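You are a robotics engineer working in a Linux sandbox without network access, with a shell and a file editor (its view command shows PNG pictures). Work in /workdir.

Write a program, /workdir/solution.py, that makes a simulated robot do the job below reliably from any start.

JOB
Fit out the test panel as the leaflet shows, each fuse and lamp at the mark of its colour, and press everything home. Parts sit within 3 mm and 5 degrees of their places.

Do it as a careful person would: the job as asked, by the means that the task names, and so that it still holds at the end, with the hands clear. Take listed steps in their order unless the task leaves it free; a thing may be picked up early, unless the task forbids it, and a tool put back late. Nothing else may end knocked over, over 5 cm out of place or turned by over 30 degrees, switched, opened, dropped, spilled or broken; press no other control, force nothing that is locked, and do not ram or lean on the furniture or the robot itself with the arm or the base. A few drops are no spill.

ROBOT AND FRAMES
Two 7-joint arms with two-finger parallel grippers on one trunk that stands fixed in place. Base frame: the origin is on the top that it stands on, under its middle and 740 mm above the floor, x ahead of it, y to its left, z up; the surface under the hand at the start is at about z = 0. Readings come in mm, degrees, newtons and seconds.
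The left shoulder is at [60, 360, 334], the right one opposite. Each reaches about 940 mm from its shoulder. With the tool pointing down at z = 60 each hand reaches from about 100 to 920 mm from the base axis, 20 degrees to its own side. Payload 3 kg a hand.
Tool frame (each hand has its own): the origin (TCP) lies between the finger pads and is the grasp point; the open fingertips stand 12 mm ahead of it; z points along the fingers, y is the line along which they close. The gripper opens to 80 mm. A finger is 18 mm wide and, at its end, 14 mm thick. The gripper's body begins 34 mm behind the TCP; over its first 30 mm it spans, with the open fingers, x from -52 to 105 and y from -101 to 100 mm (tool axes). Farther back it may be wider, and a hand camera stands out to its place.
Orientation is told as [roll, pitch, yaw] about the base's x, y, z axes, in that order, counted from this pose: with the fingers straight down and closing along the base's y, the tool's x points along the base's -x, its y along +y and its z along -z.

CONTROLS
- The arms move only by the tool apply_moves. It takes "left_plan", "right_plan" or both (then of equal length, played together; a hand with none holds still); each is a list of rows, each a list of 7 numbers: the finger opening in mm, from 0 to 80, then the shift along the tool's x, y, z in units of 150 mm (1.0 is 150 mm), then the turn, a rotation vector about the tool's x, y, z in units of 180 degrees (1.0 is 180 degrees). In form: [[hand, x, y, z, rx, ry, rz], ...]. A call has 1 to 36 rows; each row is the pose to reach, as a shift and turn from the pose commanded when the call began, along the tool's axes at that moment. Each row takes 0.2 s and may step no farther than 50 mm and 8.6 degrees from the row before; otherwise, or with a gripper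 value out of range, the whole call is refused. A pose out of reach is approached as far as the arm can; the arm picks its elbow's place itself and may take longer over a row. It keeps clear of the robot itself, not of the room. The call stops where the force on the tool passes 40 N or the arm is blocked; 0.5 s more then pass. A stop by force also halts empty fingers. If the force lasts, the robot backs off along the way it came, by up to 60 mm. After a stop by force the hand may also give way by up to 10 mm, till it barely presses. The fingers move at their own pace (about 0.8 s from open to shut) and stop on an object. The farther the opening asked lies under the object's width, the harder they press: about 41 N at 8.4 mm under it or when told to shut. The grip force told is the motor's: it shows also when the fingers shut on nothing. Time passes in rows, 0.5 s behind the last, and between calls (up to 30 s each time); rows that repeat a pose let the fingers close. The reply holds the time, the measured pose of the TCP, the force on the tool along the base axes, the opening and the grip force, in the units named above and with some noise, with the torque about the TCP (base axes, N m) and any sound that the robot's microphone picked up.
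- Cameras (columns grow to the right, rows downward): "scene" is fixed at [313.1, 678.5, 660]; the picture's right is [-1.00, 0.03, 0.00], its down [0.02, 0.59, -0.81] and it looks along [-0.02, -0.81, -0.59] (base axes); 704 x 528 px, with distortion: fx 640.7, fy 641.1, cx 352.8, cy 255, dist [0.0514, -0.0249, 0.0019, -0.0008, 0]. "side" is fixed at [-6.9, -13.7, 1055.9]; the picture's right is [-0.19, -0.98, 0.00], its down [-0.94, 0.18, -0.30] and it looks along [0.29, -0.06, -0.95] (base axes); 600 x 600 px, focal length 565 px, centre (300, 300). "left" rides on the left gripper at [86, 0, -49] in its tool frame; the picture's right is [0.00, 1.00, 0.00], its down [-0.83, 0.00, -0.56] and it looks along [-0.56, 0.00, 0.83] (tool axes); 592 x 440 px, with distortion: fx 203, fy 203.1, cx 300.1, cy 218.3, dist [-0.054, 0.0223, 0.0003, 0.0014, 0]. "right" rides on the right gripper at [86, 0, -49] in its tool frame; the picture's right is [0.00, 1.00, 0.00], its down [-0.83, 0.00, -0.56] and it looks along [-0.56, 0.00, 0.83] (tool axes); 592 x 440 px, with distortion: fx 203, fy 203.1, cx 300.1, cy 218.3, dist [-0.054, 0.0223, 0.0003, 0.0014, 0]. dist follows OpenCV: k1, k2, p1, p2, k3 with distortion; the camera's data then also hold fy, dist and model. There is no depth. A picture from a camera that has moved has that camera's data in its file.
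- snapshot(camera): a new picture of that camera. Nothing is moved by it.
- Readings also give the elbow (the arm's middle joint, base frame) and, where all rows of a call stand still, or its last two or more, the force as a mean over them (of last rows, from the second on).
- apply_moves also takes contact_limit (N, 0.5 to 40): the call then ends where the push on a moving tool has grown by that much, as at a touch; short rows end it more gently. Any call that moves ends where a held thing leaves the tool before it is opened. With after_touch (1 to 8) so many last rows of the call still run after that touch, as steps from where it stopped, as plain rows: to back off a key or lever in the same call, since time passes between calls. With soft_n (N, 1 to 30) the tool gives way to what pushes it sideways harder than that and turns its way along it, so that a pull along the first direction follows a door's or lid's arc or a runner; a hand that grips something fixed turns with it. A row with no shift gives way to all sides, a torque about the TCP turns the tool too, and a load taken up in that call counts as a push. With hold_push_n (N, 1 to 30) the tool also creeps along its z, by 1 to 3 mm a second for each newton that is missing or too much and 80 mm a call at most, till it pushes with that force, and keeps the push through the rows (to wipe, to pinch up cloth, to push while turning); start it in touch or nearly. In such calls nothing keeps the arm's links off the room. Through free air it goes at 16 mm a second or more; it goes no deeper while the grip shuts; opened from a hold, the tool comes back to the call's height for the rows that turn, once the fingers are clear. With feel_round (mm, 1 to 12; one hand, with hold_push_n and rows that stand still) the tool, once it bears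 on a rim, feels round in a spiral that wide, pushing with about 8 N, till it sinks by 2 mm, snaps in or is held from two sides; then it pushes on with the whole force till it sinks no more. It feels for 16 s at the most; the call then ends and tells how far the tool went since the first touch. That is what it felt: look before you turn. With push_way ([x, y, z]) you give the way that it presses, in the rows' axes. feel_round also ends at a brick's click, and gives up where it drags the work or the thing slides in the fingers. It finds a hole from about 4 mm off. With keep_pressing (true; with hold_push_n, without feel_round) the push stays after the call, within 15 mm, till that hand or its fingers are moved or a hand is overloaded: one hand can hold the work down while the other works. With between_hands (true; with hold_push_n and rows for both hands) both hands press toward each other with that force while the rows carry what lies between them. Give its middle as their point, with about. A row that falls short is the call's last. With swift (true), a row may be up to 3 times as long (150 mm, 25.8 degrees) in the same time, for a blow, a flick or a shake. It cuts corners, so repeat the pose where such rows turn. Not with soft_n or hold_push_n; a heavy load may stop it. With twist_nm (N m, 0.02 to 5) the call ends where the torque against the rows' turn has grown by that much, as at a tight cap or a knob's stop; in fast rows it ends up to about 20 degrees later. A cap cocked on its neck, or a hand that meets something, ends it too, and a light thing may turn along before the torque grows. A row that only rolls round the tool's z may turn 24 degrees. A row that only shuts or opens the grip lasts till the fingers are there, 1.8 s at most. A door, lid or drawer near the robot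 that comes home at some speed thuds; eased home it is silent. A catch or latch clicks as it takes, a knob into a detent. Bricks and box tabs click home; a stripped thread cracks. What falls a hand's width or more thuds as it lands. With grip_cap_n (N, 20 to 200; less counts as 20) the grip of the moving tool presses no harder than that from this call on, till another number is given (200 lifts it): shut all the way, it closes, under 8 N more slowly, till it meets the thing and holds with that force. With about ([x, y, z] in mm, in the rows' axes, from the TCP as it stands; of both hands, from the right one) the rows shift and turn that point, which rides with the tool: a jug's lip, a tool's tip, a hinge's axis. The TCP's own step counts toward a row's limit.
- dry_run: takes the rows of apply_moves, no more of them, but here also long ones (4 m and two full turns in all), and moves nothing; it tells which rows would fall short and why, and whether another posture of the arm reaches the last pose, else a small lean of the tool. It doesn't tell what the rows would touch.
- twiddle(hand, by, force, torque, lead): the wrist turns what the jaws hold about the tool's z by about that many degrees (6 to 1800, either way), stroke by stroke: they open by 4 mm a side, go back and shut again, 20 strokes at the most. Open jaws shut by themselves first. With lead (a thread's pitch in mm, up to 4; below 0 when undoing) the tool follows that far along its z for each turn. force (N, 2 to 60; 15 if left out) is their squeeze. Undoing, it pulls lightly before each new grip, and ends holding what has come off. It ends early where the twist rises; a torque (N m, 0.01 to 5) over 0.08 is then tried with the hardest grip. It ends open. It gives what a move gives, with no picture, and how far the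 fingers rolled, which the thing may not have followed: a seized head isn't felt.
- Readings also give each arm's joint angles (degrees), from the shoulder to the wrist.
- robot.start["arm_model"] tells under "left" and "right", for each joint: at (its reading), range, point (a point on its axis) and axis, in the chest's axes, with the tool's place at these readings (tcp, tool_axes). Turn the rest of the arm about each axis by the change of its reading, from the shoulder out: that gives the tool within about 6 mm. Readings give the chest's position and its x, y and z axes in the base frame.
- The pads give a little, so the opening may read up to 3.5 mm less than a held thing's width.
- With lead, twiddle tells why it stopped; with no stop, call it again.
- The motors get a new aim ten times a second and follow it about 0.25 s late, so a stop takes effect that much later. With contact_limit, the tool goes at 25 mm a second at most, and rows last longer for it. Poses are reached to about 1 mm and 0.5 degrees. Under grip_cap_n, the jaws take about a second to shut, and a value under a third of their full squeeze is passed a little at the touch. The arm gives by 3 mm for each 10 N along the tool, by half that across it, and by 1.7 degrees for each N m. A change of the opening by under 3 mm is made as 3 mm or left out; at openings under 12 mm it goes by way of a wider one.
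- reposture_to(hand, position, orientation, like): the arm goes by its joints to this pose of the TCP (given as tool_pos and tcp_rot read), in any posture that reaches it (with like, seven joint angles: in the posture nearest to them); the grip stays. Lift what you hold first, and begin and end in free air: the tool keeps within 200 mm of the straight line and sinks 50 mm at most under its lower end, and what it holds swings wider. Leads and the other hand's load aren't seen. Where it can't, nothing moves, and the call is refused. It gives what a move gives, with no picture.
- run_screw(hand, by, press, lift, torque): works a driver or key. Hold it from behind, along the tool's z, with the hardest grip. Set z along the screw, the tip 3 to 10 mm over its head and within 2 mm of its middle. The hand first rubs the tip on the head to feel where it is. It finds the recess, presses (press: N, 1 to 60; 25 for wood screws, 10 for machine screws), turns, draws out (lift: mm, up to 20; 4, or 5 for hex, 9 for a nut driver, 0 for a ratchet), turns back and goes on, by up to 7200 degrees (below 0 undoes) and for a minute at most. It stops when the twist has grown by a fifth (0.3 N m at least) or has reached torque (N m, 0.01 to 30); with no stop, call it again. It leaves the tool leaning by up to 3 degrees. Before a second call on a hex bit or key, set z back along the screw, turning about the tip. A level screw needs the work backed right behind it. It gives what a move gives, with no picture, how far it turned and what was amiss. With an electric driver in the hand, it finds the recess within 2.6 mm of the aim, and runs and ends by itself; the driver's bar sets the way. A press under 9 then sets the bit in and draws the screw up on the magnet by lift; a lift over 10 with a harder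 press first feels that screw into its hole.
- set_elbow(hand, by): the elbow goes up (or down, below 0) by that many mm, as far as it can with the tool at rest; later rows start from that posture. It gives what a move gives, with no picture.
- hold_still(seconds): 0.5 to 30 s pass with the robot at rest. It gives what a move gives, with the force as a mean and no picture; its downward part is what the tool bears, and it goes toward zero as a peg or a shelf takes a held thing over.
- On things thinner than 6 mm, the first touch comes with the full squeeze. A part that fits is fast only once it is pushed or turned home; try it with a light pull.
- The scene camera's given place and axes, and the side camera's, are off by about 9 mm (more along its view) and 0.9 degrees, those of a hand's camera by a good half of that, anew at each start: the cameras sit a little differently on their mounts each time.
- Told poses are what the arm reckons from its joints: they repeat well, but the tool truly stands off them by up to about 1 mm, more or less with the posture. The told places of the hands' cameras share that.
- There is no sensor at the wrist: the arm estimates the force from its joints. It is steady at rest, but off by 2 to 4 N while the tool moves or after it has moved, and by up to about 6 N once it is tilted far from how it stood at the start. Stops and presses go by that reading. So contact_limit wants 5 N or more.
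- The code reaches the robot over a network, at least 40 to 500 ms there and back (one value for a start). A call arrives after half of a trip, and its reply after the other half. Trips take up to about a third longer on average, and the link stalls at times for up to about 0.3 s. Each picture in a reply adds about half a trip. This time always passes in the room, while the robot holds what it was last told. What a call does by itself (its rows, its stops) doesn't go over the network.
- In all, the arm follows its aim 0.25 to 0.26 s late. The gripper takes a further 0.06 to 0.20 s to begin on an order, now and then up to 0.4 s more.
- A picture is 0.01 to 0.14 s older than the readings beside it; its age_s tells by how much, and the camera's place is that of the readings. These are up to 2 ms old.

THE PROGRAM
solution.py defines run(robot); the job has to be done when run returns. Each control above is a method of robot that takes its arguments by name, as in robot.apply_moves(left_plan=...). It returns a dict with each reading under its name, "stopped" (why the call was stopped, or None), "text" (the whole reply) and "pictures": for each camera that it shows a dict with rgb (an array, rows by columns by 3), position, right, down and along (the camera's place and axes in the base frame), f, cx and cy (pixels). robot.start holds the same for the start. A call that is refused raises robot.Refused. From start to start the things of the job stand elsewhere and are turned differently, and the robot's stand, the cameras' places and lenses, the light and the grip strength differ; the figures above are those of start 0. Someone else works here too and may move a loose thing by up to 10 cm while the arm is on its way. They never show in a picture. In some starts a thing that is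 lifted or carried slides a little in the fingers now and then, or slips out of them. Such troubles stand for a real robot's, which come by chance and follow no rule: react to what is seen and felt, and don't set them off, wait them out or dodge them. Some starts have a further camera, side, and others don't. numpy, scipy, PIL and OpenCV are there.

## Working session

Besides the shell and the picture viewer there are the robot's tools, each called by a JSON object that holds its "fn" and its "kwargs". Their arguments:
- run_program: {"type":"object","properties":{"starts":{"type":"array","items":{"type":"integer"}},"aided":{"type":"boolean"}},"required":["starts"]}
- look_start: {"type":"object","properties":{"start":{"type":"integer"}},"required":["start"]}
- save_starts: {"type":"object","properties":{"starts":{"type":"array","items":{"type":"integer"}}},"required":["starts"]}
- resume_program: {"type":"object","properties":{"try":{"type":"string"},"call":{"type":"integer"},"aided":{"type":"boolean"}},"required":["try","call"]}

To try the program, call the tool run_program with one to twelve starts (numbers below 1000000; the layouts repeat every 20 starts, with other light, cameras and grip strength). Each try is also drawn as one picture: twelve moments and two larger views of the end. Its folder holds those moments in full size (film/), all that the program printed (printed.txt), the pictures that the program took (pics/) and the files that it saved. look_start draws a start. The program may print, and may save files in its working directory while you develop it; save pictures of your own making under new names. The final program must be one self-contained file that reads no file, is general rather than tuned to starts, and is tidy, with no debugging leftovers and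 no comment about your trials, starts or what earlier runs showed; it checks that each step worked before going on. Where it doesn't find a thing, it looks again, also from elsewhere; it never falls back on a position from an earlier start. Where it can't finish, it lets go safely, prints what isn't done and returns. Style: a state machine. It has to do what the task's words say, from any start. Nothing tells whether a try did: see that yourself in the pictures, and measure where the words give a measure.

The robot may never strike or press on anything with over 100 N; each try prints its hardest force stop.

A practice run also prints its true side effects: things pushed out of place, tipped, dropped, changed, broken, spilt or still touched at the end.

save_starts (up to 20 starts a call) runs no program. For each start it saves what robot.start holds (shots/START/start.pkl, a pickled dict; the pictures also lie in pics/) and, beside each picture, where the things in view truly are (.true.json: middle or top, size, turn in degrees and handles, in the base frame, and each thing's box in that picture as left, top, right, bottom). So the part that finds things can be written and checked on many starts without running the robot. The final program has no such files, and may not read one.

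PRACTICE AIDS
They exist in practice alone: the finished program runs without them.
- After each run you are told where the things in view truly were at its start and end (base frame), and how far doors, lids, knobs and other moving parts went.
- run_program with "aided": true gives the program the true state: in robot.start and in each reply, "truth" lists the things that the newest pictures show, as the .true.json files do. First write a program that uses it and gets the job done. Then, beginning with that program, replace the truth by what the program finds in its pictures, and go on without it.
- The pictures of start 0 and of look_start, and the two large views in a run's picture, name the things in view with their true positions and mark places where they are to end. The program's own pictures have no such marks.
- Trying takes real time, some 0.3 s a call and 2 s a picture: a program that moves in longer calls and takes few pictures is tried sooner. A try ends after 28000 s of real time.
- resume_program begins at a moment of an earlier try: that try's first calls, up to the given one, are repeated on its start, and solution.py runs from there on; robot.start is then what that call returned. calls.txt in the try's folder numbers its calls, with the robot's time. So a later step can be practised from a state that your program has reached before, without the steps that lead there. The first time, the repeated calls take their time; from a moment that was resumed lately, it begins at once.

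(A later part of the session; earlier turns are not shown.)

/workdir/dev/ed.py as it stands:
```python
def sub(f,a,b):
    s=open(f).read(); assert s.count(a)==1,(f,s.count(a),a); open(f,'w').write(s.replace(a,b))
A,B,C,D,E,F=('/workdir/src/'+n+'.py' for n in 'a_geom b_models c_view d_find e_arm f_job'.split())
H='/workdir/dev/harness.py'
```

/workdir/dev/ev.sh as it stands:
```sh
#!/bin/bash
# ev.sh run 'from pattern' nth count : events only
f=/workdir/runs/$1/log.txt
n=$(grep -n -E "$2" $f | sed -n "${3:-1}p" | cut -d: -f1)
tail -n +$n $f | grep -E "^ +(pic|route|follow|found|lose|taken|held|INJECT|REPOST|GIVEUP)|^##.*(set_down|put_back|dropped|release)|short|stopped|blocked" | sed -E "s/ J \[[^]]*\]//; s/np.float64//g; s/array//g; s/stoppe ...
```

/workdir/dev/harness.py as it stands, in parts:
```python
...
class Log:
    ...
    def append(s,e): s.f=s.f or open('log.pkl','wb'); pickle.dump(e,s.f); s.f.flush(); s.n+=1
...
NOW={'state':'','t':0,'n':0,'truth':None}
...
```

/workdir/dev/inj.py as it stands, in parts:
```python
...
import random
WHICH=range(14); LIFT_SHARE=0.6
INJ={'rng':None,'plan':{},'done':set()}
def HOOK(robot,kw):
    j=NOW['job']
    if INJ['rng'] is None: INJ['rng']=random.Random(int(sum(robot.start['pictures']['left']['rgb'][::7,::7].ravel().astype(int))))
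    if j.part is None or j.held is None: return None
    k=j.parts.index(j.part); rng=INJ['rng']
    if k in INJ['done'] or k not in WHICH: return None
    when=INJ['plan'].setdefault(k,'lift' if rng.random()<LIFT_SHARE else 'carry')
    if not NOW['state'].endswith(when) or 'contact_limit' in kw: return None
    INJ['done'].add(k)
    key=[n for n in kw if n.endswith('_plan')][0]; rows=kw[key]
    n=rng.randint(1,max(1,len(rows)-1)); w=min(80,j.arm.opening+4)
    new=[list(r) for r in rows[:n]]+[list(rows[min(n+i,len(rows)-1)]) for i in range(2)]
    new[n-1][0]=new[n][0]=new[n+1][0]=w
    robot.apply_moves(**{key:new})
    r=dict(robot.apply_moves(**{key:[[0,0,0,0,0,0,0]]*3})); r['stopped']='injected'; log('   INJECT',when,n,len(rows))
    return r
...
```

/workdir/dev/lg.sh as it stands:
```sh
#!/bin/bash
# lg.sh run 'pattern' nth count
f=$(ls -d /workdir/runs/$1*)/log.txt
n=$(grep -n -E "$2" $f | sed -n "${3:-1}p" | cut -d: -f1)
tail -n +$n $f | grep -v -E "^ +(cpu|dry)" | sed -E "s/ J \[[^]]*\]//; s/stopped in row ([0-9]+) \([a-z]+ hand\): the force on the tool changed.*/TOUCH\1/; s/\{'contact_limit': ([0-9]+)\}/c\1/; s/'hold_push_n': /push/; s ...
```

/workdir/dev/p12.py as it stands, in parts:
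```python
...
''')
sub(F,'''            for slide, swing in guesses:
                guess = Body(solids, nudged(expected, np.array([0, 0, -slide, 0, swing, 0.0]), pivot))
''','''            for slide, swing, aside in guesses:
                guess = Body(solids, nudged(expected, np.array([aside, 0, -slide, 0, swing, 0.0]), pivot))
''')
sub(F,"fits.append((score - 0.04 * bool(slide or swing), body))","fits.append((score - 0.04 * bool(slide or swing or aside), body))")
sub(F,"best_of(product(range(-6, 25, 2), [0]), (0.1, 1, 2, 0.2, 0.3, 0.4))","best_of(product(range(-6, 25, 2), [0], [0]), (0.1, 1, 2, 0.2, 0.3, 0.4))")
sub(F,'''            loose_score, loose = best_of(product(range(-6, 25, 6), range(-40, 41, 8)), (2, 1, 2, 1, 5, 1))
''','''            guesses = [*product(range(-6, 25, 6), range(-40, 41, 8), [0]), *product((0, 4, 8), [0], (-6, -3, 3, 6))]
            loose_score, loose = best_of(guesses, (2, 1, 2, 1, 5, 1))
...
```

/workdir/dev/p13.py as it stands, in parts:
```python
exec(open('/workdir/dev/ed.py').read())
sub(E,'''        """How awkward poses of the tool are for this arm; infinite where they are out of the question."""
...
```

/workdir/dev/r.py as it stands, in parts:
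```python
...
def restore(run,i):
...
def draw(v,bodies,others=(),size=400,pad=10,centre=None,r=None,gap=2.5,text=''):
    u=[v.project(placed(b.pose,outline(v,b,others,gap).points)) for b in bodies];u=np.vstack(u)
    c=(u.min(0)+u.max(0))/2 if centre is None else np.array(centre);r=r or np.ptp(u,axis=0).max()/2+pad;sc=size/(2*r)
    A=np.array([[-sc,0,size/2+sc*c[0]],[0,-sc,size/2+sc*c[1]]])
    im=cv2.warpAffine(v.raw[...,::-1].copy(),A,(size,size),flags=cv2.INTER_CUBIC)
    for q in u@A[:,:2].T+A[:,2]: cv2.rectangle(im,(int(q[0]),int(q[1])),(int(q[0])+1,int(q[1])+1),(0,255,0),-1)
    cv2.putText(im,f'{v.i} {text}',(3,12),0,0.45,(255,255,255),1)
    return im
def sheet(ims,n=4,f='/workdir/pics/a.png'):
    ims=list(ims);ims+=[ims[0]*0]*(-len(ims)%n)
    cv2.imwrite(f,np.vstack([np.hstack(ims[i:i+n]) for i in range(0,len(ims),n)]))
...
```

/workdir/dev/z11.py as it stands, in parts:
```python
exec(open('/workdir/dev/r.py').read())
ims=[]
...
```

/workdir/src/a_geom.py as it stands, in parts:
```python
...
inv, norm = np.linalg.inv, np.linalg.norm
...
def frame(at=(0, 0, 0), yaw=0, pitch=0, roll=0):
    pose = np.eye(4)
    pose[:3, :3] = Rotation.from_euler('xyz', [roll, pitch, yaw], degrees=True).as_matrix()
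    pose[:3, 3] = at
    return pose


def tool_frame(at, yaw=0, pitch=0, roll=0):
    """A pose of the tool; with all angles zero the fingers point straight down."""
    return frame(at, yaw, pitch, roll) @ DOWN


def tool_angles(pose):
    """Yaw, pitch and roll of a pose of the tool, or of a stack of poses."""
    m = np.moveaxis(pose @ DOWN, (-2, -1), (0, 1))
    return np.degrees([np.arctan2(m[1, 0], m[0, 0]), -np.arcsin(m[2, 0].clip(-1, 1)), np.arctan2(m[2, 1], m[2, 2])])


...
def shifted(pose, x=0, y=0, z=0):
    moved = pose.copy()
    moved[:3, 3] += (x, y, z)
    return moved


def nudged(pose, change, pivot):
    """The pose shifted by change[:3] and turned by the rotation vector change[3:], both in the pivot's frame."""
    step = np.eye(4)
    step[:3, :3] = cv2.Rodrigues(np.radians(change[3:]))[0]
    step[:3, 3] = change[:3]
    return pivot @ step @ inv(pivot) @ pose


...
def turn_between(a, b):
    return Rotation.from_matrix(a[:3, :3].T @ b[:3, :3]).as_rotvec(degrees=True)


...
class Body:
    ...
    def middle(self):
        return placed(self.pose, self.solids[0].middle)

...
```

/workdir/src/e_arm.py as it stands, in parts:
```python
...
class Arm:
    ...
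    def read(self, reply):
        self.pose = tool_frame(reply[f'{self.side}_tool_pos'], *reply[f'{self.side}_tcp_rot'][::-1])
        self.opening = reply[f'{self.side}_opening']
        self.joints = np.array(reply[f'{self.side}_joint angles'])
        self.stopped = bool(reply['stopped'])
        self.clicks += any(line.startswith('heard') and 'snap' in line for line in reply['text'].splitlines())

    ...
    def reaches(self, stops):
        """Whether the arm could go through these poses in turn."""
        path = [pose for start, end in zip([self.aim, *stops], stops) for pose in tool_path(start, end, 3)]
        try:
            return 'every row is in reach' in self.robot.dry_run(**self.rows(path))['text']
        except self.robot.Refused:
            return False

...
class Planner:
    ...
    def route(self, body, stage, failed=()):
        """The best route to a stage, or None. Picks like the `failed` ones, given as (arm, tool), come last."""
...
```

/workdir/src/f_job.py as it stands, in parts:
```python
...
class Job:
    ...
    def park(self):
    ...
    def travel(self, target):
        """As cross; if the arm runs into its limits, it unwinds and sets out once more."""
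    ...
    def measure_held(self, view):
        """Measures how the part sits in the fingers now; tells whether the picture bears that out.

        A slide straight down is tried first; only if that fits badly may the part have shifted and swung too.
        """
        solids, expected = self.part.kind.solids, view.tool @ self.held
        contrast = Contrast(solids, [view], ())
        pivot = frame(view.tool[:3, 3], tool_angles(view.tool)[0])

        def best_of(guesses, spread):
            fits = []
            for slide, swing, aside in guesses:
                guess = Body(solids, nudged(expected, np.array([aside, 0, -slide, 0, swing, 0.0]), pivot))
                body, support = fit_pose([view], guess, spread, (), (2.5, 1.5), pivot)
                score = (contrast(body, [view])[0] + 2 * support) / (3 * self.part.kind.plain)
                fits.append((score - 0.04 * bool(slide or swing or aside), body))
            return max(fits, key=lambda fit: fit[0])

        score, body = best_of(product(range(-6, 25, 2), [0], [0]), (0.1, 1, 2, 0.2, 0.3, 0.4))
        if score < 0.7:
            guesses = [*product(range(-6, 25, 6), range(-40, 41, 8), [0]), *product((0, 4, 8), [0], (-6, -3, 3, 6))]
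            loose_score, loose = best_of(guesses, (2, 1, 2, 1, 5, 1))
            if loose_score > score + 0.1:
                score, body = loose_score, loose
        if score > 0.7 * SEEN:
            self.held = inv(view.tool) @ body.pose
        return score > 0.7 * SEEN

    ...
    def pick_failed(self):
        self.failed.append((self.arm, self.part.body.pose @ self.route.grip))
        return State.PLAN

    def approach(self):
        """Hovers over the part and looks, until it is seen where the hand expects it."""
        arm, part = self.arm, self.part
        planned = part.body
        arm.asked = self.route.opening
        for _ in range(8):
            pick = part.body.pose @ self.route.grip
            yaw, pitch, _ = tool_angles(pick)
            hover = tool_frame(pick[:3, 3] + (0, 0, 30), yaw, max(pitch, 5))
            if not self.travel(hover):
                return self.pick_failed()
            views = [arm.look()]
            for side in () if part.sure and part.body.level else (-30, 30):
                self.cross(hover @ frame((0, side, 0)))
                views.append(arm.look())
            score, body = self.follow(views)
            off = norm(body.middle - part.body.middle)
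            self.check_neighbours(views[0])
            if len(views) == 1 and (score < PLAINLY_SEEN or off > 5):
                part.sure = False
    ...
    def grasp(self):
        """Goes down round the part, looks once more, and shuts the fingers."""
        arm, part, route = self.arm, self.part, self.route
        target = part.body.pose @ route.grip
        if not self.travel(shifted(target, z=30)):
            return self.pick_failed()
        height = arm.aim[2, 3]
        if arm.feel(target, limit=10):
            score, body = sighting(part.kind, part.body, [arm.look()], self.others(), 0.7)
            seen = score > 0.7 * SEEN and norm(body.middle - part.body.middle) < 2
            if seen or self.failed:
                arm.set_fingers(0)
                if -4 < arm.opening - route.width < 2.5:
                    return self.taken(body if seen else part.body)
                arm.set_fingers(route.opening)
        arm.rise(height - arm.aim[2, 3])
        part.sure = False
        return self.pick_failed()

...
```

View /workdir/pics/a.png

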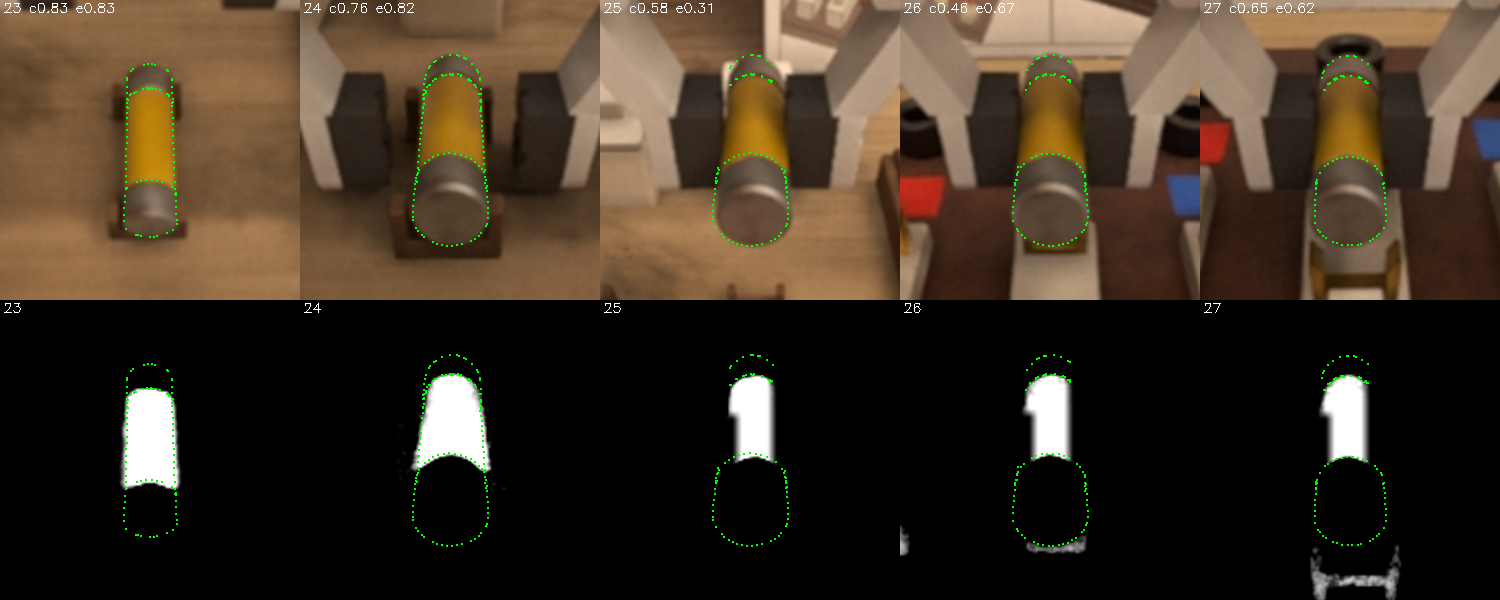

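```bash
cd /workdir && cat > dev/p14.py <<'EOF'
exec(open('/workdir/dev/ed.py').read())
sub(F,'''            for slide, swing, aside in guesses:
                guess = Body(solids, nudged(expected, np.array([aside, 0, -slide, 0, swing, 0.0]), pivot))
''','''            for slide, swing in guesses:
                guess = Body(solids, nudged(expected, np.array([0, 0, -slide, 0, swing, 0.0]), pivot))
''')
sub(F,"0.04 * bool(slide or swing or aside), body))","0.04 * bool(slide or swing), body))")
sub(F,"best_of(product(range(-6, 25, 2), [0], [0]), ","best_of(product(range(-6, 25, 2), [0]), ")
sub(F,'''            guesses = [*product(range(-6, 25, 6), range(-40, 41, 8), [0]), *product((0, 4, 8), [0], (-6, -3, 3, 6))]
            loose_score, loose = best_of(guesses, (2, 1, 2, 1, 5, 1))
''','''            loose_score, loose = best_of(product(range(-6, 25, 6), range(-40, 41, 8)), (2, 1, 2, 1, 5, 1))
''')
sub(F,'''    def approach(self):
''','''    def hover(self):
        """A pose over the part to look from: with the hand set straight, if the arm reaches that."""
        above = shifted(self.part.body.pose @ self.route.grip, z=30)
        yaw, pitch, _ = tool_angles(above)
        straight = tool_frame(above[:3, 3], yaw, max(pitch, 5))
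        alike = norm(turn_between(above, straight)) < 6
        return straight if alike or self.arm.reaches([shifted(straight, z=50), straight]) else above

    def approach(self):
''')
sub(F,'''            pick = part.body.pose @ self.route.grip
            yaw, pitch, _ = tool_angles(pick)
            hover = tool_frame(pick[:3, 3] + (0, 0, 30), yaw, max(pitch, 5))
            if not self.travel(hover):
                return self.pick_failed()
''','''            hover = self.hover()
            if not self.travel(hover):
                self.park()
                return self.pick_failed()
''')
sub(F,'''        if not self.travel(shifted(target, z=30)):
            return self.pick_failed()
''','''        if not self.travel(shifted(target, z=30)):
            self.park()
            return self.pick_failed()
''')
EOF
python dev/p14.py; grep -h "^ *held" runs/02[1245]*/log.txt | python -c "
import sys,re
import numpy as np
v=np.array([[float(x) for x in re.findall(r'-?\d+\.\d*',l)] for l in sys.stdin if len(re.findall(r'-?\d+\.\d*',l))==6])
print(len(v))"; cat dev/build.sh
```

```text
1580
#!/bin/bash
# build.sh [extra dev files]: clean program when called with "clean"
cd /workdir
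if [ "$1" = clean ]; then cat src/*.py > solution.py; else cat src/*.py dev/harness.py "$@" > solution.py; fi
python -c "import ast;ast.parse(open('solution.py').read())" && wc -l solution.py
```

```bash
cd /workdir && python - <<'EOF'
exec(open('/workdir/dev/ed.py').read())
I='/workdir/dev/inj.py'
sub(I,"""'lift' if rng.random()<LIFT_SHARE else 'carry')
    if not NOW['state'].endswith(when) or 'contact_limit' in kw: return None""","""rng.choices(['lift','carry','align'],SHARES)[0])
    if not NOW['state'].endswith(when) or ('contact_limit' in kw and when!='align'): return None""")
sub(I,"LIFT_SHARE=0.6","SHARES=(0.65,0.2,0.15)")
EOF
dev/build.sh dev/inj.py
```

```text
1803 solution.py
```

{"fn": "run_program", "kwargs": {"starts": [0,9,14,21,31,47], "aided": true}}

```text
start 0: the program ran to its end; ended at 1671 s after 1204 calls; force stops 0; side effects: none; picture: runs/028_start0/film.png
truly, at the start (base frame, mm): big can capacitor middle [325.0, -355.0, 47.0], turned -90.0 degrees; small can capacitor middle [325.0, -435.0, 41.0], turned -90.0 degrees; red fuse middle [280.0, 159.0, 24.0], turned -90.0 degrees; yellow fuse middle [280.0, 94.0, 24.0], turned -90.0 degrees; blue fuse middle [280.0, 224.0, 24.0], turned -90.0 degrees; porcelain fuse cover middle [400.0, 225.0, 33.0], turned -90.0 degrees; porcelain fuse cover middle [400.0, 160.0, 33.0], turned -90.0 degrees; porcelain fuse cover middle [400.0, 95.0, 33.0], turned -90.0 degrees; red pilot lamp middle [205.0, 95.0, 31.0], turned -90.0 degrees; yellow pilot lamp middle [205.0, 225.0, 31.0], turned -90.0 degrees; blue pilot lamp middle [205.0, 160.0, 31.0], turned -90.0 degrees; mushroom knob middle [410.0, -395.0, 25.0], turned -90.0 degrees; plug-in relay middle [235.0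, -355.0, 40.0], turned -90.0 degrees; plug-in relay middle [235.0, -435.0, 40.0], turned -90.0 degrees; test panel leaflet middle [599.0, -98.0, 133.0], turned -91.0 degrees; panel parts board middle [325.0, -120.0, 13.0], turned -90.0 degrees
truly, at the end (base frame, mm): big can capacitor middle [338.0, -179.0, 71.0], turned -91.0 degrees; small can capacitor middle [338.0, -242.0, 65.0], turned -90.0 degrees; red fuse middle [240.0, 2.0, 56.0], turned -90.0 degrees; yellow fuse middle [240.0, -56.0, 56.0], turned -90.0 degrees; blue fuse middle [240.0, -114.0, 56.0], turned -90.0 degrees; porcelain fuse cover middle [356.0, 251.0, 33.0], turned -90.0 degrees; porcelain fuse cover middle [243.0, -53.0, 85.0], turned -90.0 degrees; porcelain fuse cover middle [241.0, -87.0, 60.0], turned -90.0 degrees; red pilot lamp middle [338.0, 2.0, 56.0], turned -90.0 degrees; yellow pilot lamp middle [338.0, -56.0, 56.0], turned -90.0 degrees; blue pilot lamp middle [338.0, -114.0, 56.0], turned -88.0 degrees; mushroom knob middle [278.0, -210.0, 59.0], turned -90.0 degrees; plug-in relay middle [218.0, -242.0, 65.0], turned -90.0 degrees; plug-in relay middle [218.0, -178.0, 65.0], turned -90.0 degrees; towel middle [123.0, 600.0, 20.0], its own corners [[53.0, 642.0, 1.0], [11.0, 548.0, 16.0], [268.0, 559.0, 1.0], [219.0, 688.0, 1.0]], 28% lying open; test panel middle [280.0, -120.0, 36.0], turned -90.0 degrees
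The fuse cover was not found.
The fuse cover was not found.
All parts are fitted and pressed home.
blue fuse: +aXPS(238,-114,60 t1 h-0~)PAGprv
yellow fuse: PAGLXPS(279,95,22 t0 h-179)+=
red fuse: PAGLXPS(280,160,22 t0 h-0)+=
fuse cover: +XPSGIVEUP
fuse cover: +apap=PAPA!PSGIVEUP
fuse cover: +XPS(286,58,32 t77 h-89~)PAGPRAGPAGPAGPRAPA!PS(286,59,31 t80 h-89~)+DPAGPRA+DPAPAG+DPGIVEUP
blue lamp: PAGLXPS(203,170,50 t17 h0~)PA+=
yellow lamp: PRAGLXPS(204,226,40 t0 h-0)+=
red lamp: PAGLXPS(204,96,40 t0 h-0)+=
small capacitor: PAGLXPS(323,-436,44 t0 h-0)+=
big capacitor: PAGLXPS(325,-356,52 t0 h-0)+=
knob: PAGLXPS(409,-396,28 t0 h6)PA+=
relay: PAGLXPS(268,-488,24 t90 h-57)+DR+=
relay: PAGLXPS(234,-356,51 t0 h1)+=

start 9: the program ran to its end; ended at 1651 s after 1378 calls; force stops 0; side effects: none; picture: runs/028_start9/film.png
truly, at the start (base frame, mm): big can capacitor middle [325.0, -355.0, 47.0], turned -90.0 degrees; small can capacitor middle [325.0, -435.0, 41.0], turned -90.0 degrees; red fuse middle [280.0, 159.0, 24.0], turned -90.0 degrees; yellow fuse middle [280.0, 94.0, 24.0], turned -90.0 degrees; blue fuse middle [280.0, 224.0, 24.0], turned -90.0 degrees; porcelain fuse cover middle [400.0, 225.0, 33.0], turned -90.0 degrees; porcelain fuse cover middle [400.0, 160.0, 33.0], turned -90.0 degrees; porcelain fuse cover middle [400.0, 95.0, 33.0], turned -90.0 degrees; red pilot lamp middle [205.0, 95.0, 31.0], turned -90.0 degrees; yellow pilot lamp middle [205.0, 225.0, 31.0], turned -90.0 degrees; blue pilot lamp middle [205.0, 160.0, 31.0], turned -90.0 degrees; mushroom knob middle [410.0, -395.0, 25.0], turned -90.0 degrees; plug-in relay middle [235.0, -355.0, 40.0], turned -90.0 degrees; plug-in relay middle [235.0, -435.0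, 40.0], turned -90.0 degrees; test panel leaflet middle [595.0, -120.0, 133.0], turned -90.0 degrees; test panel middle [280.0, -120.0, 36.0], turned -90.0 degrees
truly, at the end (base frame, mm): big can capacitor middle [338.0, -178.0, 71.0], turned -90.0 degrees; small can capacitor middle [338.0, -243.0, 65.0], turned -90.0 degrees; red fuse middle [241.0, 2.0, 56.0], turned -90.0 degrees; yellow fuse middle [241.0, -56.0, 56.0], turned -90.0 degrees; blue fuse middle [241.0, -114.0, 56.0], turned -91.0 degrees; porcelain fuse cover middle [379.0, 136.0, 33.0], turned -83.0 degrees; porcelain fuse cover middle [240.0, -56.0, 57.0], turned -90.0 degrees; porcelain fuse cover middle [240.0, 2.0, 57.0], turned 90.0 degrees; red pilot lamp middle [338.0, 2.0, 56.0], turned -89.0 degrees; yellow pilot lamp middle [210.0, 306.0, 11.0], turned -177.0 degrees; blue pilot lamp middle [338.0, -114.0, 56.0], turned -62.0 degrees; mushroom knob middle [278.0, -210.0, 59.0], turned -90.0 degrees; plug-in relay middle [218.0, -243.0, 65.0], turned -90.0 degrees; plug-in relay middle [218.0, -178.0, 65.0], turned -90.0 degrees; towel middle [123.0, 600.0, 20.0], its own corners [[53.0, 642.0, 1.0], [11.0, 548.0, 16.0], [268.0, 559.0, 1.0], [219.0, 688.0, 1.0]], 28% lying open; test panel middle [280.0, -120.0, 36.0], turned -90.0 degrees
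Cannot go on: row 1 steps farther than a row can; nothing moved
All parts are fitted and pressed home.
blue fuse: +XPS(242,-114,62 t0 h-0~)PAGp=
yellow fuse: PAGLXPS(281,96,23 t0 h1)+=
red fuse: PAGLXPS(280,160,23 t0 h0)+=
fuse cover: +XPS(274,-29,57 t147 h173~)PAPAGPRAGLCDGIVEUP
fuse cover: PAGLXPS(401,160,32 t0 h0)+=
fuse cover: PAPAGLXPS(299,324,16 t88 h58~)+DRPAG+DRPA+=
blue lamp: PAGLXPS(206,160,41 t0 h-0)+=
yellow lamp: PAGLXPS(210,296,11 t90 h-87)P!
red lamp: PSPAPA+XPS(249,66,41 t0 h-0)+=
yellow lamp: PR!
yellow lamp: PS(210,296,11 t90 h-86)PR!
yellow lamp: PGIVEUP
small capacitor: PSPRAGLCXPS(327,-405,44 t0 h0)+=
big capacitor: PAGLXPS(327,-354,52 t0 h-0)+=
knob: +XPS(371,-338,29 t0 h-0)+=
relay: PAGLXPS(235,-435,52 t0 h-0)PAGLXPS(254,-485,28 t106 h-75~)+DRPA+=

start 14: the program ran to its end; ended at 2015 s after 1695 calls; force stops 2, the hardest at 40 N; side effects: none; picture: runs/028_start14/film.png
truly, at the start (base frame, mm): big can capacitor middle [325.0, -355.0, 47.0], turned -90.0 degrees; small can capacitor middle [325.0, -435.0, 41.0], turned -90.0 degrees; red fuse middle [280.0, 159.0, 24.0], turned -90.0 degrees; yellow fuse middle [280.0, 94.0, 24.0], turned -90.0 degrees; blue fuse middle [280.0, 224.0, 24.0], turned -90.0 degrees; porcelain fuse cover middle [400.0, 225.0, 33.0], turned -90.0 degrees; porcelain fuse cover middle [400.0, 160.0, 33.0], turned -90.0 degrees; porcelain fuse cover middle [400.0, 95.0, 33.0], turned -90.0 degrees; red pilot lamp middle [205.0, 95.0, 31.0], turned -90.0 degrees; yellow pilot lamp middle [205.0, 225.0, 31.0], turned -90.0 degrees; blue pilot lamp middle [205.0, 160.0, 31.0], turned -90.0 degrees; mushroom knob middle [410.0, -395.0, 25.0], turned -90.0 degrees; plug-in relay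 middle [235.0, -355.0, 40.0], turned -90.0 degrees; plug-in relay middle [235.0, -435.0, 40.0], turned -90.0 degrees; test panel leaflet middle [595.0, -120.0, 133.0], turned -90.0 degrees; panel parts board middle [325.0, -120.0, 13.0], turned -90.0 degrees
truly, at the end (base frame, mm): big can capacitor middle [337.0, -178.0, 71.0], turned -124.0 degrees; small can capacitor middle [337.0, -241.0, 65.0], turned -90.0 degrees; red fuse middle [239.0, 2.0, 56.0], turned -90.0 degrees; yellow fuse middle [240.0, -56.0, 56.0], turned -90.0 degrees; blue fuse middle [240.0, -114.0, 56.0], turned -90.0 degrees; porcelain fuse cover middle [334.0, 63.0, 29.0], turned 26.0 degrees; porcelain fuse cover middle [248.0, -85.0, 61.0], turned -91.0 degrees; porcelain fuse cover middle [239.0, 2.0, 57.0], turned -90.0 degrees; red pilot lamp middle [337.0, 2.0, 56.0], turned 2.0 degrees; yellow pilot lamp middle [337.0, -56.0, 56.0], turned -11.0 degrees; blue pilot lamp middle [338.0, -114.0, 56.0], turned 82.0 degrees; mushroom knob middle [278.0, -210.0, 59.0], turned -90.0 degrees; plug-in relay middle [218.0, -242.0, 65.0], turned -90.0 degrees; plug-in relay middle [218.0, -178.0, 65.0], turned -90.0 degrees; towel middle [123.0, 600.0, 20.0], its own corners [[53.0, 643.0, 1.0], [10.0, 548.0, 16.0], [268.0, 559.0, 1.0], [219.0, 689.0, 1.0]], 28% lying open; test panel middle [280.0, -120.0, 36.0], turned -90.0 degrees
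The fuse cover was not found.
All parts are fitted and pressed home.
blue fuse: PAGLXPS(281,225,23 t0 h-1)+=
yellow fuse: PAGLXPS(279,94,23 t0 h-0)+ap=
red fuse: +aXPS(240,2,57 t2 h0~)+ap=
fuse cover: +XPS(248,-84,60 t72 h89~)PAGPRA!PS(248,-94,58 t110 h-90~)PAPRA!PS(248,-94,58 t109 h-91~)PAPA!PSRGIVEUP
fuse cover: +XPS(318,55,35 t69 h-90~)PAPRA!PS(319,55,35 t69 h-90~)PRAPA!PS(318,55,35 t68 h-90~)PAPRA!PS(319,55...90~)PRAPA!PGIVEUP
fuse cover: PSPAGLXPS(399,98,33 t0 h1)PA+=
blue lamp: PAGLXPS(198,187,36 t92 h92~)+DRPA+DR+=
yellow lamp: +XPS(268,94,22 t90 h-163)PAGPRAPAGPAGPAPAGPAGPAG+DRPA+DR+=
red lamp: +XPS(296,9,45 t90 h-45)+DRPAPAG+DR+=
small capacitor: PAGLXPS(326,-435,44 t0 h0)+=
big capacitor: +XPS(334,-336,29 t86 h96~)PAPAGRLCDR+=
knob: +aXPS(278,-210,64 t3 h0~)PAGprv
relay: PAGLXPS(235,-436,52 t0 h-2)+=
relay: PAGLXPS(235,-355,52 t0 h0)+=

start 21: the program ran to its end; ended at 1725 s after 1235 calls; force stops 0; side effects: none; picture: runs/028_start21/film.png
truly, at the start (base frame, mm): big can capacitor middle [325.0, -355.0, 47.0], turned -90.0 degrees; small can capacitor middle [325.0, -435.0, 41.0], turned -90.0 degrees; red fuse middle [280.0, 159.0, 24.0], turned -90.0 degrees; yellow fuse middle [280.0, 94.0, 24.0], turned -90.0 degrees; blue fuse middle [280.0, 224.0, 24.0], turned -90.0 degrees; porcelain fuse cover middle [400.0, 225.0, 33.0], turned -90.0 degrees; porcelain fuse cover middle [400.0, 160.0, 33.0], turned -90.0 degrees; porcelain fuse cover middle [400.0, 95.0, 33.0], turned -90.0 degrees; red pilot lamp middle [205.0, 95.0, 31.0], turned -90.0 degrees; yellow pilot lamp middle [205.0, 225.0, 31.0], turned -90.0 degrees; blue pilot lamp middle [205.0, 160.0, 31.0], turned -90.0 degrees; mushroom knob middle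 [410.0, -395.0, 25.0], turned -90.0 degrees; plug-in relay middle [235.0, -355.0, 40.0], turned -90.0 degrees; plug-in relay middle [235.0, -435.0, 40.0], turned -90.0 degrees; test panel leaflet middle [596.0, -129.0, 133.0], turned -90.0 degrees; panel parts board middle [325.0, -120.0, 13.0], turned -90.0 degrees
truly, at the end (base frame, mm): big can capacitor middle [338.0, -178.0, 71.0], turned -90.0 degrees; small can capacitor middle [303.0, -455.0, 41.0], turned -88.0 degrees; red fuse middle [241.0, 2.0, 56.0], turned -90.0 degrees; yellow fuse middle [241.0, -56.0, 56.0], turned 90.0 degrees; blue fuse middle [241.0, -114.0, 56.0], turned -90.0 degrees; porcelain fuse cover middle [241.0, 2.0, 57.0], turned -90.0 degrees; porcelain fuse cover middle [241.0, -56.0, 57.0], turned -90.0 degrees; porcelain fuse cover middle [241.0, -114.0, 57.0], turned -90.0 degrees; red pilot lamp middle [339.0, 2.0, 56.0], turned -89.0 degrees; yellow pilot lamp middle [339.0, -56.0, 56.0], turned -88.0 degrees; blue pilot lamp middle [339.0, -114.0, 56.0], turned -90.0 degrees; mushroom knob middle [279.0, -210.0, 59.0], turned -90.0 degrees; plug-in relay middle [218.0, -242.0, 65.0], turned -90.0 degrees; plug-in relay middle [219.0, -178.0, 65.0], turned -90.0 degrees; towel middle [123.0, 600.0, 20.0], its own corners [[53.0, 643.0, 1.0], [10.0, 548.0, 16.0], [268.0, 559.0, 1.0], [219.0, 689.0, 1.0]], 28% lying open; test panel middle [281.0, -120.0, 36.0], turned -90.0 degrees
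All parts are fitted and pressed home.
blue fuse: PAGLXPS(282,225,23 t0 h0)+=
yellow fuse: PAGLXPS(282,96,23 t0 h0)+=
red fuse: +XPS(252,64,18 t0 h10)PAG+D+=
fuse cover: PAGLXPS(399,94,33 t0 h0)+=
fuse cover: PRAGLXPS(400,160,33 t0 h0)+=
fuse cover: PAGLXPS(400,224,33 t0 h0)+=
blue lamp: +aXPS(338,-113,67 t0 h-0~)PAGprv
yellow lamp: PAGLXPS(205,225,41 t0 h0)+=
red lamp: +aXPS(338,2,66 t2 h-0~)PAGprv
small capacitor: PRAGLXPS(480,-305,32 t90 h-91~)PAPAGPAGPAGPAGPAGPAGPAGPAGPAGPAGPAGPAGPAGPGIVEUP
big capacitor: PAGLXPS(325,-357,52 t0 h-0)+=
knob: PAGLXPS(412,-396,29 t0 h7)PA+=
relay: PAGLXPS(234,-435,52 t0 h-0)+=
relay: +XPS(282,-311,25 t90 h28)+DRPA+DRPA+=

start 31: the program ran to its end; ended at 1549 s after 1415 calls; force stops 0; side effects: none; picture: runs/028_start31/film.png
truly, at the start (base frame, mm): big can capacitor middle [325.0, -355.0, 47.0], turned -90.0 degrees; small can capacitor middle [325.0, -435.0, 41.0], turned -90.0 degrees; red fuse middle [280.0, 159.0, 24.0], turned -90.0 degrees; yellow fuse middle [280.0, 94.0, 24.0], turned -90.0 degrees; blue fuse middle [280.0, 224.0, 24.0], turned -90.0 degrees; porcelain fuse cover middle [400.0, 225.0, 33.0], turned -90.0 degrees; porcelain fuse cover middle [400.0, 160.0, 33.0], turned -90.0 degrees; porcelain fuse cover middle [400.0, 95.0, 33.0], turned -90.0 degrees; red pilot lamp middle [205.0, 95.0, 31.0], turned -90.0 degrees; yellow pilot lamp middle [205.0, 225.0, 31.0], turned -90.0 degrees; blue pilot lamp middle [205.0, 160.0, 31.0], turned -90.0 degrees; mushroom knob middle [410.0, -395.0, 25.0], turned -90.0 degrees; plug-in relay middle [235.0, -355.0, 40.0], turned -90.0 degrees; plug-in relay middle [235.0, -435.0, 40.0], turned -90.0 degrees; test panel leaflet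 middle [595.0, -120.0, 133.0], turned -90.0 degrees; panel parts board middle [325.0, -120.0, 13.0], turned -90.0 degrees
truly, at the end (base frame, mm): big can capacitor middle [338.0, -178.0, 71.0], turned -90.0 degrees; small can capacitor middle [338.0, -242.0, 65.0], turned -88.0 degrees; red fuse middle [241.0, 2.0, 56.0], turned -90.0 degrees; yellow fuse middle [241.0, -56.0, 56.0], turned 90.0 degrees; blue fuse middle [241.0, -114.0, 56.0], turned -90.0 degrees; porcelain fuse cover middle [240.0, -56.0, 57.0], turned 90.0 degrees; porcelain fuse cover middle [240.0, -114.0, 57.0], turned -90.0 degrees; porcelain fuse cover middle [240.0, 2.0, 57.0], turned -90.0 degrees; red pilot lamp middle [338.0, 2.0, 56.0], turned -88.0 degrees; yellow pilot lamp middle [338.0, -56.0, 56.0], turned -90.0 degrees; blue pilot lamp middle [338.0, -114.0, 56.0], turned -88.0 degrees; mushroom knob middle [278.0, -210.0, 59.0], turned -90.0 degrees; plug-in relay middle [235.0, -354.0, 40.0], turned -90.0 degrees; plug-in relay middle [231.0, -398.0, 37.0], turned -103.0 degrees; test panel middle [280.0, -120.0, 36.0], turned -90.0 degrees; panel parts board middle [325.0, -120.0, 13.0], turned -90.0 degrees
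All parts are fitted and pressed home.
blue fuse: PAGLXPS(279,224,23 t0 h-1)+=
yellow fuse: +XPS(248,-25,41 t0 h5)+DR+=
red fuse: PAGLXPS(280,159,23 t0 h-1)+=
fuse cover: PAGLXPS(401,158,33 t0 h-0)+=
fuse cover: PAGLXPS(400,170,30 t136 h1~)PAGPRAGLCDPAG+D+=
fuse cover: PAGLXPS(399,97,33 t0 h179)+=
blue lamp: PAGLXPS(205,159,41 t0 h0)+=
yellow lamp: PA+XPS(304,18,64 t0 h0)+=
red lamp: +aXPS(338,1,67 t2 h-0~)PAGprv
small capacitor: PRAGLCXPS(435,-291,24 t90 h34)PA+D+D+=
big capacitor: PAGLXPS(327,-354,52 t0 h-0)+=
knob: PAGLXPS(410,-393,29 t0 h-3)+=
relay: +XPS(237,-395,39 t71 h-85~)PR!
relay: PSP!
relay: PS(234,-354,52 t3 h-1~)P!
relay: PSPAPA!PS(236,-386,47 t36 h-1~)PAGPAPR!
relay: PSP!
relay: PGIVEUP
relay: PGIVEUP

start 47: the program ran to its end; ended at 1722 s after 1527 calls; force stops 0; side effects: none; picture: runs/028_start47/film.png
truly, at the start (base frame, mm): big can capacitor middle [325.0, -355.0, 47.0], turned -90.0 degrees; small can capacitor middle [325.0, -435.0, 41.0], turned -90.0 degrees; red fuse middle [280.0, 159.0, 24.0], turned -90.0 degrees; yellow fuse middle [280.0, 94.0, 24.0], turned -90.0 degrees; blue fuse middle [280.0, 224.0, 24.0], turned -90.0 degrees; porcelain fuse cover middle [400.0, 225.0, 33.0], turned -90.0 degrees; porcelain fuse cover middle [400.0, 160.0, 33.0], turned -90.0 degrees; porcelain fuse cover middle [400.0, 95.0, 33.0], turned -90.0 degrees; red pilot lamp middle [205.0, 95.0, 31.0], turned -90.0 degrees; yellow pilot lamp middle [205.0, 225.0, 31.0], turned -90.0 degrees; blue pilot lamp middle [205.0, 160.0, 31.0], turned -90.0 degrees; mushroom knob middle [410.0, -395.0, 25.0], turned -90.0 degrees; plug-in relay middle [235.0, -355.0, 40.0], turned -90.0 degrees; plug-in relay middle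 [235.0, -435.0, 40.0], turned -90.0 degrees; test panel leaflet middle [595.0, -120.0, 133.0], turned -90.0 degrees
truly, at the end (base frame, mm): big can capacitor middle [338.0, -179.0, 71.0], turned -98.0 degrees; small can capacitor middle [338.0, -242.0, 65.0], turned -90.0 degrees; red fuse middle [241.0, 2.0, 56.0], turned -90.0 degrees; yellow fuse middle [241.0, -56.0, 56.0], turned -90.0 degrees; blue fuse middle [241.0, -114.0, 56.0], turned 90.0 degrees; porcelain fuse cover middle [240.0, 2.0, 57.0], turned 90.0 degrees; porcelain fuse cover middle [240.0, -114.0, 57.0], turned -90.0 degrees; porcelain fuse cover middle [240.0, -56.0, 57.0], turned -90.0 degrees; red pilot lamp middle [338.0, 2.0, 56.0], turned -88.0 degrees; yellow pilot lamp middle [338.0, -56.0, 56.0], turned -94.0 degrees; blue pilot lamp middle [338.0, -114.0, 56.0], turned -90.0 degrees; mushroom knob middle [278.0, -210.0, 59.0], turned -104.0 degrees; plug-in relay middle [218.0, -242.0, 65.0], turned -90.0 degrees; plug-in relay middle [218.0, -178.0, 65.0], turned -90.0 degrees; test panel middle [280.0, -120.0, 36.0], turned -90.0 degrees; panel parts board middle [325.0, -120.0, 13.0], turned -90.0 degrees
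All parts are fitted and pressed home.
blue fuse: +XPS(241,-83,42 t3 h-1~)+DRPA+=
yellow fuse: PAGLXPS(280,95,23 t0 h-179)+=
red fuse: PAGLXPS(280,160,23 t0 h-1)+=
fuse cover: PAGLXPS(401,157,32 t0 h-1)+=
fuse cover: +XPS(371,66,32 t0 h-0)PAPAGLXPS(435,54,30 t137 h2~)+DPAPA+DR+=
fuse cover: PAGLXPS(392,226,32 t0 h6)PAGLXPS(408,188,28 t90 h-83)PAGPRAGLCD+=
blue lamp: +aXPS(338,-114,65 t3 h0~)PAGprv
yellow lamp: +aXPS(338,-57,67 t0 h-0~)PAGprv
red lamp: +aXPS(337,1,67 t0 h0~)PAGprv
small capacitor: +XPS(327,-405,44 t0 h-0)+=
big capacitor: +XPS(298,-383,28 t90 h-119)+D+DPA+=
knob: +XPS(332,-369,27 t60 h78)PA+DR+=
relay: PAGLXPS(300,-423,27 t91 h14~)+DRPA+D+=
relay: +XPS(301,-322,24 t90 h10)PA+DPA+DRPA+=
```

```bash
cd /workdir; n=$(grep -n GIVEUP runs/028_start9/log.txt | head -1 | cut -d: -f1); sed -n "$((n-14)),$((n))p" runs/028_start9/log.txt | grep -v -E "^ +(cpu|dry)" | sed -E "s/np.float64//g; s/array//g; s/ +/ /g; s/\[ /[/g; s/right hand out of reach, approached as far as the arm can: //" | cut -c1-210; grep -E "^ +route" runs/028_start9/log.txt | sed -n 6,12p | sed -E "s/np.float64//g; s/array//g; s/ +/ /g; s/\[ /[/g; s/\.,/,/g; s/\.\]/]/g; s/, /,/g" | cut -c1-130
```

```text
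 mv 281 l 3 [274.7 -31.1 118.4] [-1. -15.4 -97.2] F [-1. 1. -1.2] w 73.30 J [19 8 43 154 27 10 -62] 
 pic 76
 held False [8.1 0.2 11.1 115.6 -116.7 -18.9]
## fuse cover carry t 429.40 call 282
 mv 283 l 19 [315. 189.2 119.3] [-0.5 20.7 -1. ] F [-1.2 1.4 -1.3] w 73.30 J [12 -6 19 160 18 44 15] 
 mv 284 l 18 [355.1 397.7 119.2] [0.1 54.9 90.1] F [-1.1 0.6 -0.8] w 73.30 J [-18 5 -12 156 51 67 18] 
## fuse cover set_down t 439.60 call 284
 pic 77
 held True [13.8 -0.5 -7.3 96.4 -97.4 -47.5]
 mv 286 l 6 [354.9 397.7 252.7] [0.1 54.9 90.1] F [-0.9 1.1 -0.4] w 73.30 J [-20 -19 -14 157 40 80 37] 
 mv 287 l 19 [354.8 399.5 253. ] [61. 65.7 29. ] F [-0.3 2.8 -1.5] w 73.30 J [4 11 8 131 -25 114 7] 
 mv 288 l 19 [355. 401.4 253.4] [104.2 73.3 -14.2] F [0.7 -0.7 -2.4] w 73.30 J [18 -12 21 173 -80 93 -3] left hand out of reach, approached as far as the arm can: row 14 (row 14: joint 4 at its end (1 is at the
 GIVEUP
 route (280,160,23 t0 h0) stage 0 dry 3 effort 224 ('left',13,27,([280,160,32,0,5,0]),([241,2,64,0,5,0]))
 route (400,95,32 t0 h0) stage 0 dry 3 effort 128 ('left',34,48,([400,95,43,0,15,0]),([241,-114,67,0,15,0]))
 route (274,-29,57 t147 h173~) stage 1 dry 0 effort 1919 None
 route (274,-29,57 t147 h173~) stage 2 dry 9 effort 1510 ('left',73,80,([274,-30,63,-97,-17,-0]),([369,380,19,0,40,0]))
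 route (274,-31,53 t159 h172~) stage 1 dry 0 effort 1650 None
 route (274,-31,53 t159 h172~) stage 2 dry 10 effort 1548 ('left',73,80,([274,-31,59,-97,-34,-2]),([369,380,20,0,35,0]))
 route (275,-32,52 t160 h173~) stage 1 dry 0 effort 1535 None
```

```bash
cd /workdir && dev/ev.sh 028_start21 'small capacitor dropped' 1 14 150; dev/lg.sh 028_start21 '## small capacitor grasp' 3 8 140; echo; dev/ev.sh 028_start14 'cover dropped' 1 60 120 | grep -v route | cut -c1-70 | head -34
```

```text
## small capacitor dropped
 found small capacitor (480,-305,32 t90 h-91~)
 route (480,-305,32 t90 h-91~) stage 1 dry 0 effort 56 None
 route (480,-305,32 t90 h-91~) stage 2 dry 9 effort 992 ('right',58,72,([480,-301,35,-1,-5,0]),([356,-609,16,0,-5,-0]))
160: follow 3 (485,-252,24 t91 h-90~) off 53.34 score 0.52
 route (485,-252,24 t91 h-90~) stage 1 dry 0 effort 29 None
 route (485,-252,24 t91 h-90~) stage 2 dry 9 effort 982 ('right',58,72,([484,-248,30,0,-10,1]),([355,-609,19,0,-10,-0]))
163: follow 3 (485,-252,26 t92 h-89~) off 2.12 score 0.49
166: follow 3 (484,-254,28 t90 h-90~) off 2.31 score 0.50
169: follow 3 (485,-254,25 t91 h-90~) off 2.63 score 0.49
172: follow 3 (484,-254,27 t91 h-90~) off 2.38 score 0.48
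175: follow 3 (484,-255,27 t90 h-90~) off 0.94 score 0.48
 route (484,-255,27 t90 h-90~) stage 1 dry 0 effort 40 None
 route (484,-255,27 t90 h-90~) stage 2 dry 9 effort 1012 ('right',58,72,([484,-251,30,0,-10,0]),([356,-609,16,0,-10,-0]))
## small capacitor grasp t 945.80
 mv 641 r 4 [483.2 -250.7 80.1] [0.4 -10. -0.1] F [-0.1 -0.3 0.1] w 72.40 
 mv 642 r 11 c10 [483.4 -250.9 30.8] [0.7 -9.9 0.2] F [-0.7 0.6 0.2] w 72.40 
 mv 644 r 3 [483.3 -250.9 30.8] [0.7 -9.9 0.2] F [-0.7 0.6 0.2] w 0 
 mv 645 r 3 [483.3 -250.9 30.8] [0.7 -9.9 0.2] F [-0.8 0.6 0.2] w 71.70 
 mv 646 r 5 [482.7 -250.7 79.7] [0.7 -9.9 0.2] F [0.5 -1.2 1.1] w 71.70 
## small capacitor plan t 964
 route (484,-255,28 t91 h-90~) stage 1 dry 0 effort 44 None

## fuse cover dropped
 found fuse cover (248,-84,60 t72 h89~)
76: follow 3 (248,-83,62 t70 h87~) off 2.07 score 0.65
79: follow 3 (248,-83,62 t70 h87~) off 0.09 score 0.65
 REPOSTURE left 
83: follow 3 (249,-84,61 t74 h89~) off 1.64 score 0.43
 lose fuse cover 0.39
 found fuse cover (248,-94,58 t110 h-90~)
89: follow 3 (248,-80,67 t49 h90~) off 16.47 score 0.55
 REPOSTURE left 
92: follow 3 (248,-82,70 t61 h88~) off 4.10 score 0.23
 lose fuse cover 0.23
 found fuse cover (248,-94,58 t109 h-91~)
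98: follow 3 (247,-80,67 t48 h90~) off 16.58 score 0.57
101: follow 3 (246,-77,55 t0 h177) off 12.10 score 0.23
 lose fuse cover 0.23
 found fuse cover None
 REPOSTURE left 
 found fuse cover None
 found fuse cover None
 GIVEUP
123: follow 1 (400,225,33 t0 h-180) off 0.10 score 1.05
124: taken score 0.90
125: held True [0. -0.1 -32. 0.2 0. 179.9]
 INJECT carry 5 10
## fuse cover dropped
 found fuse cover (318,55,35 t69 h-90~)
132: follow 3 (317,68,30 t122 h90~) off 13.52 score 0.59
 REPOSTURE left 
135: follow 3 (319,69,31 t114 h90~) off 1.77 score 0.12
 lose fuse cover 0.89
 found fuse cover (319,55,35 t69 h-90~)
 REPOSTURE right 
141: follow 3 (318,68,29 t120 h94~) off 14.30 score 0.56
```

```bash
cd /workdir && cat > dev/z12.py <<'EOF'
# z12 run:index ... : crop with the outline of the part in work as the NEXT snapshot has it; prints the truth
exec(open('/workdir/dev/r.py').read())
ims=[]
for a in sys.argv[1:]:
    run,i=a.split('/'); run=run.replace(':','_start'); i,_,k=i.partition('+'); i=int(i); j,v=restore(run,i); j2,_=restore(run,i+int(k or 0))
    b=j2.part.body
    if b is None: b=Body(j.part.kind.solids,frame((245,-85,40)))
    t=[q for q in v.truth or [] if j.part.kind.name.split()[-1] in q['name'] and norm(np.array(q.get('middle',(0,0,0)))[:2]-b.middle[:2])<45]
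    if t: print(a,[(q['middle'],q.get('turn'),q.get('tilt')) for q in t])
    ims.append(draw(v,[b],(),size=300,pad=35,gap=4))
sheet(ims,min(5,len(ims)))
EOF
python dev/z12.py 028:14/72+2 028:14/74+3 028:14/76+1 028:14/90 028:14/92 028:14/128+2 028:14/130+3 028:14/132+1 028:14/133 028:14/135
```

```text
(no output)
```

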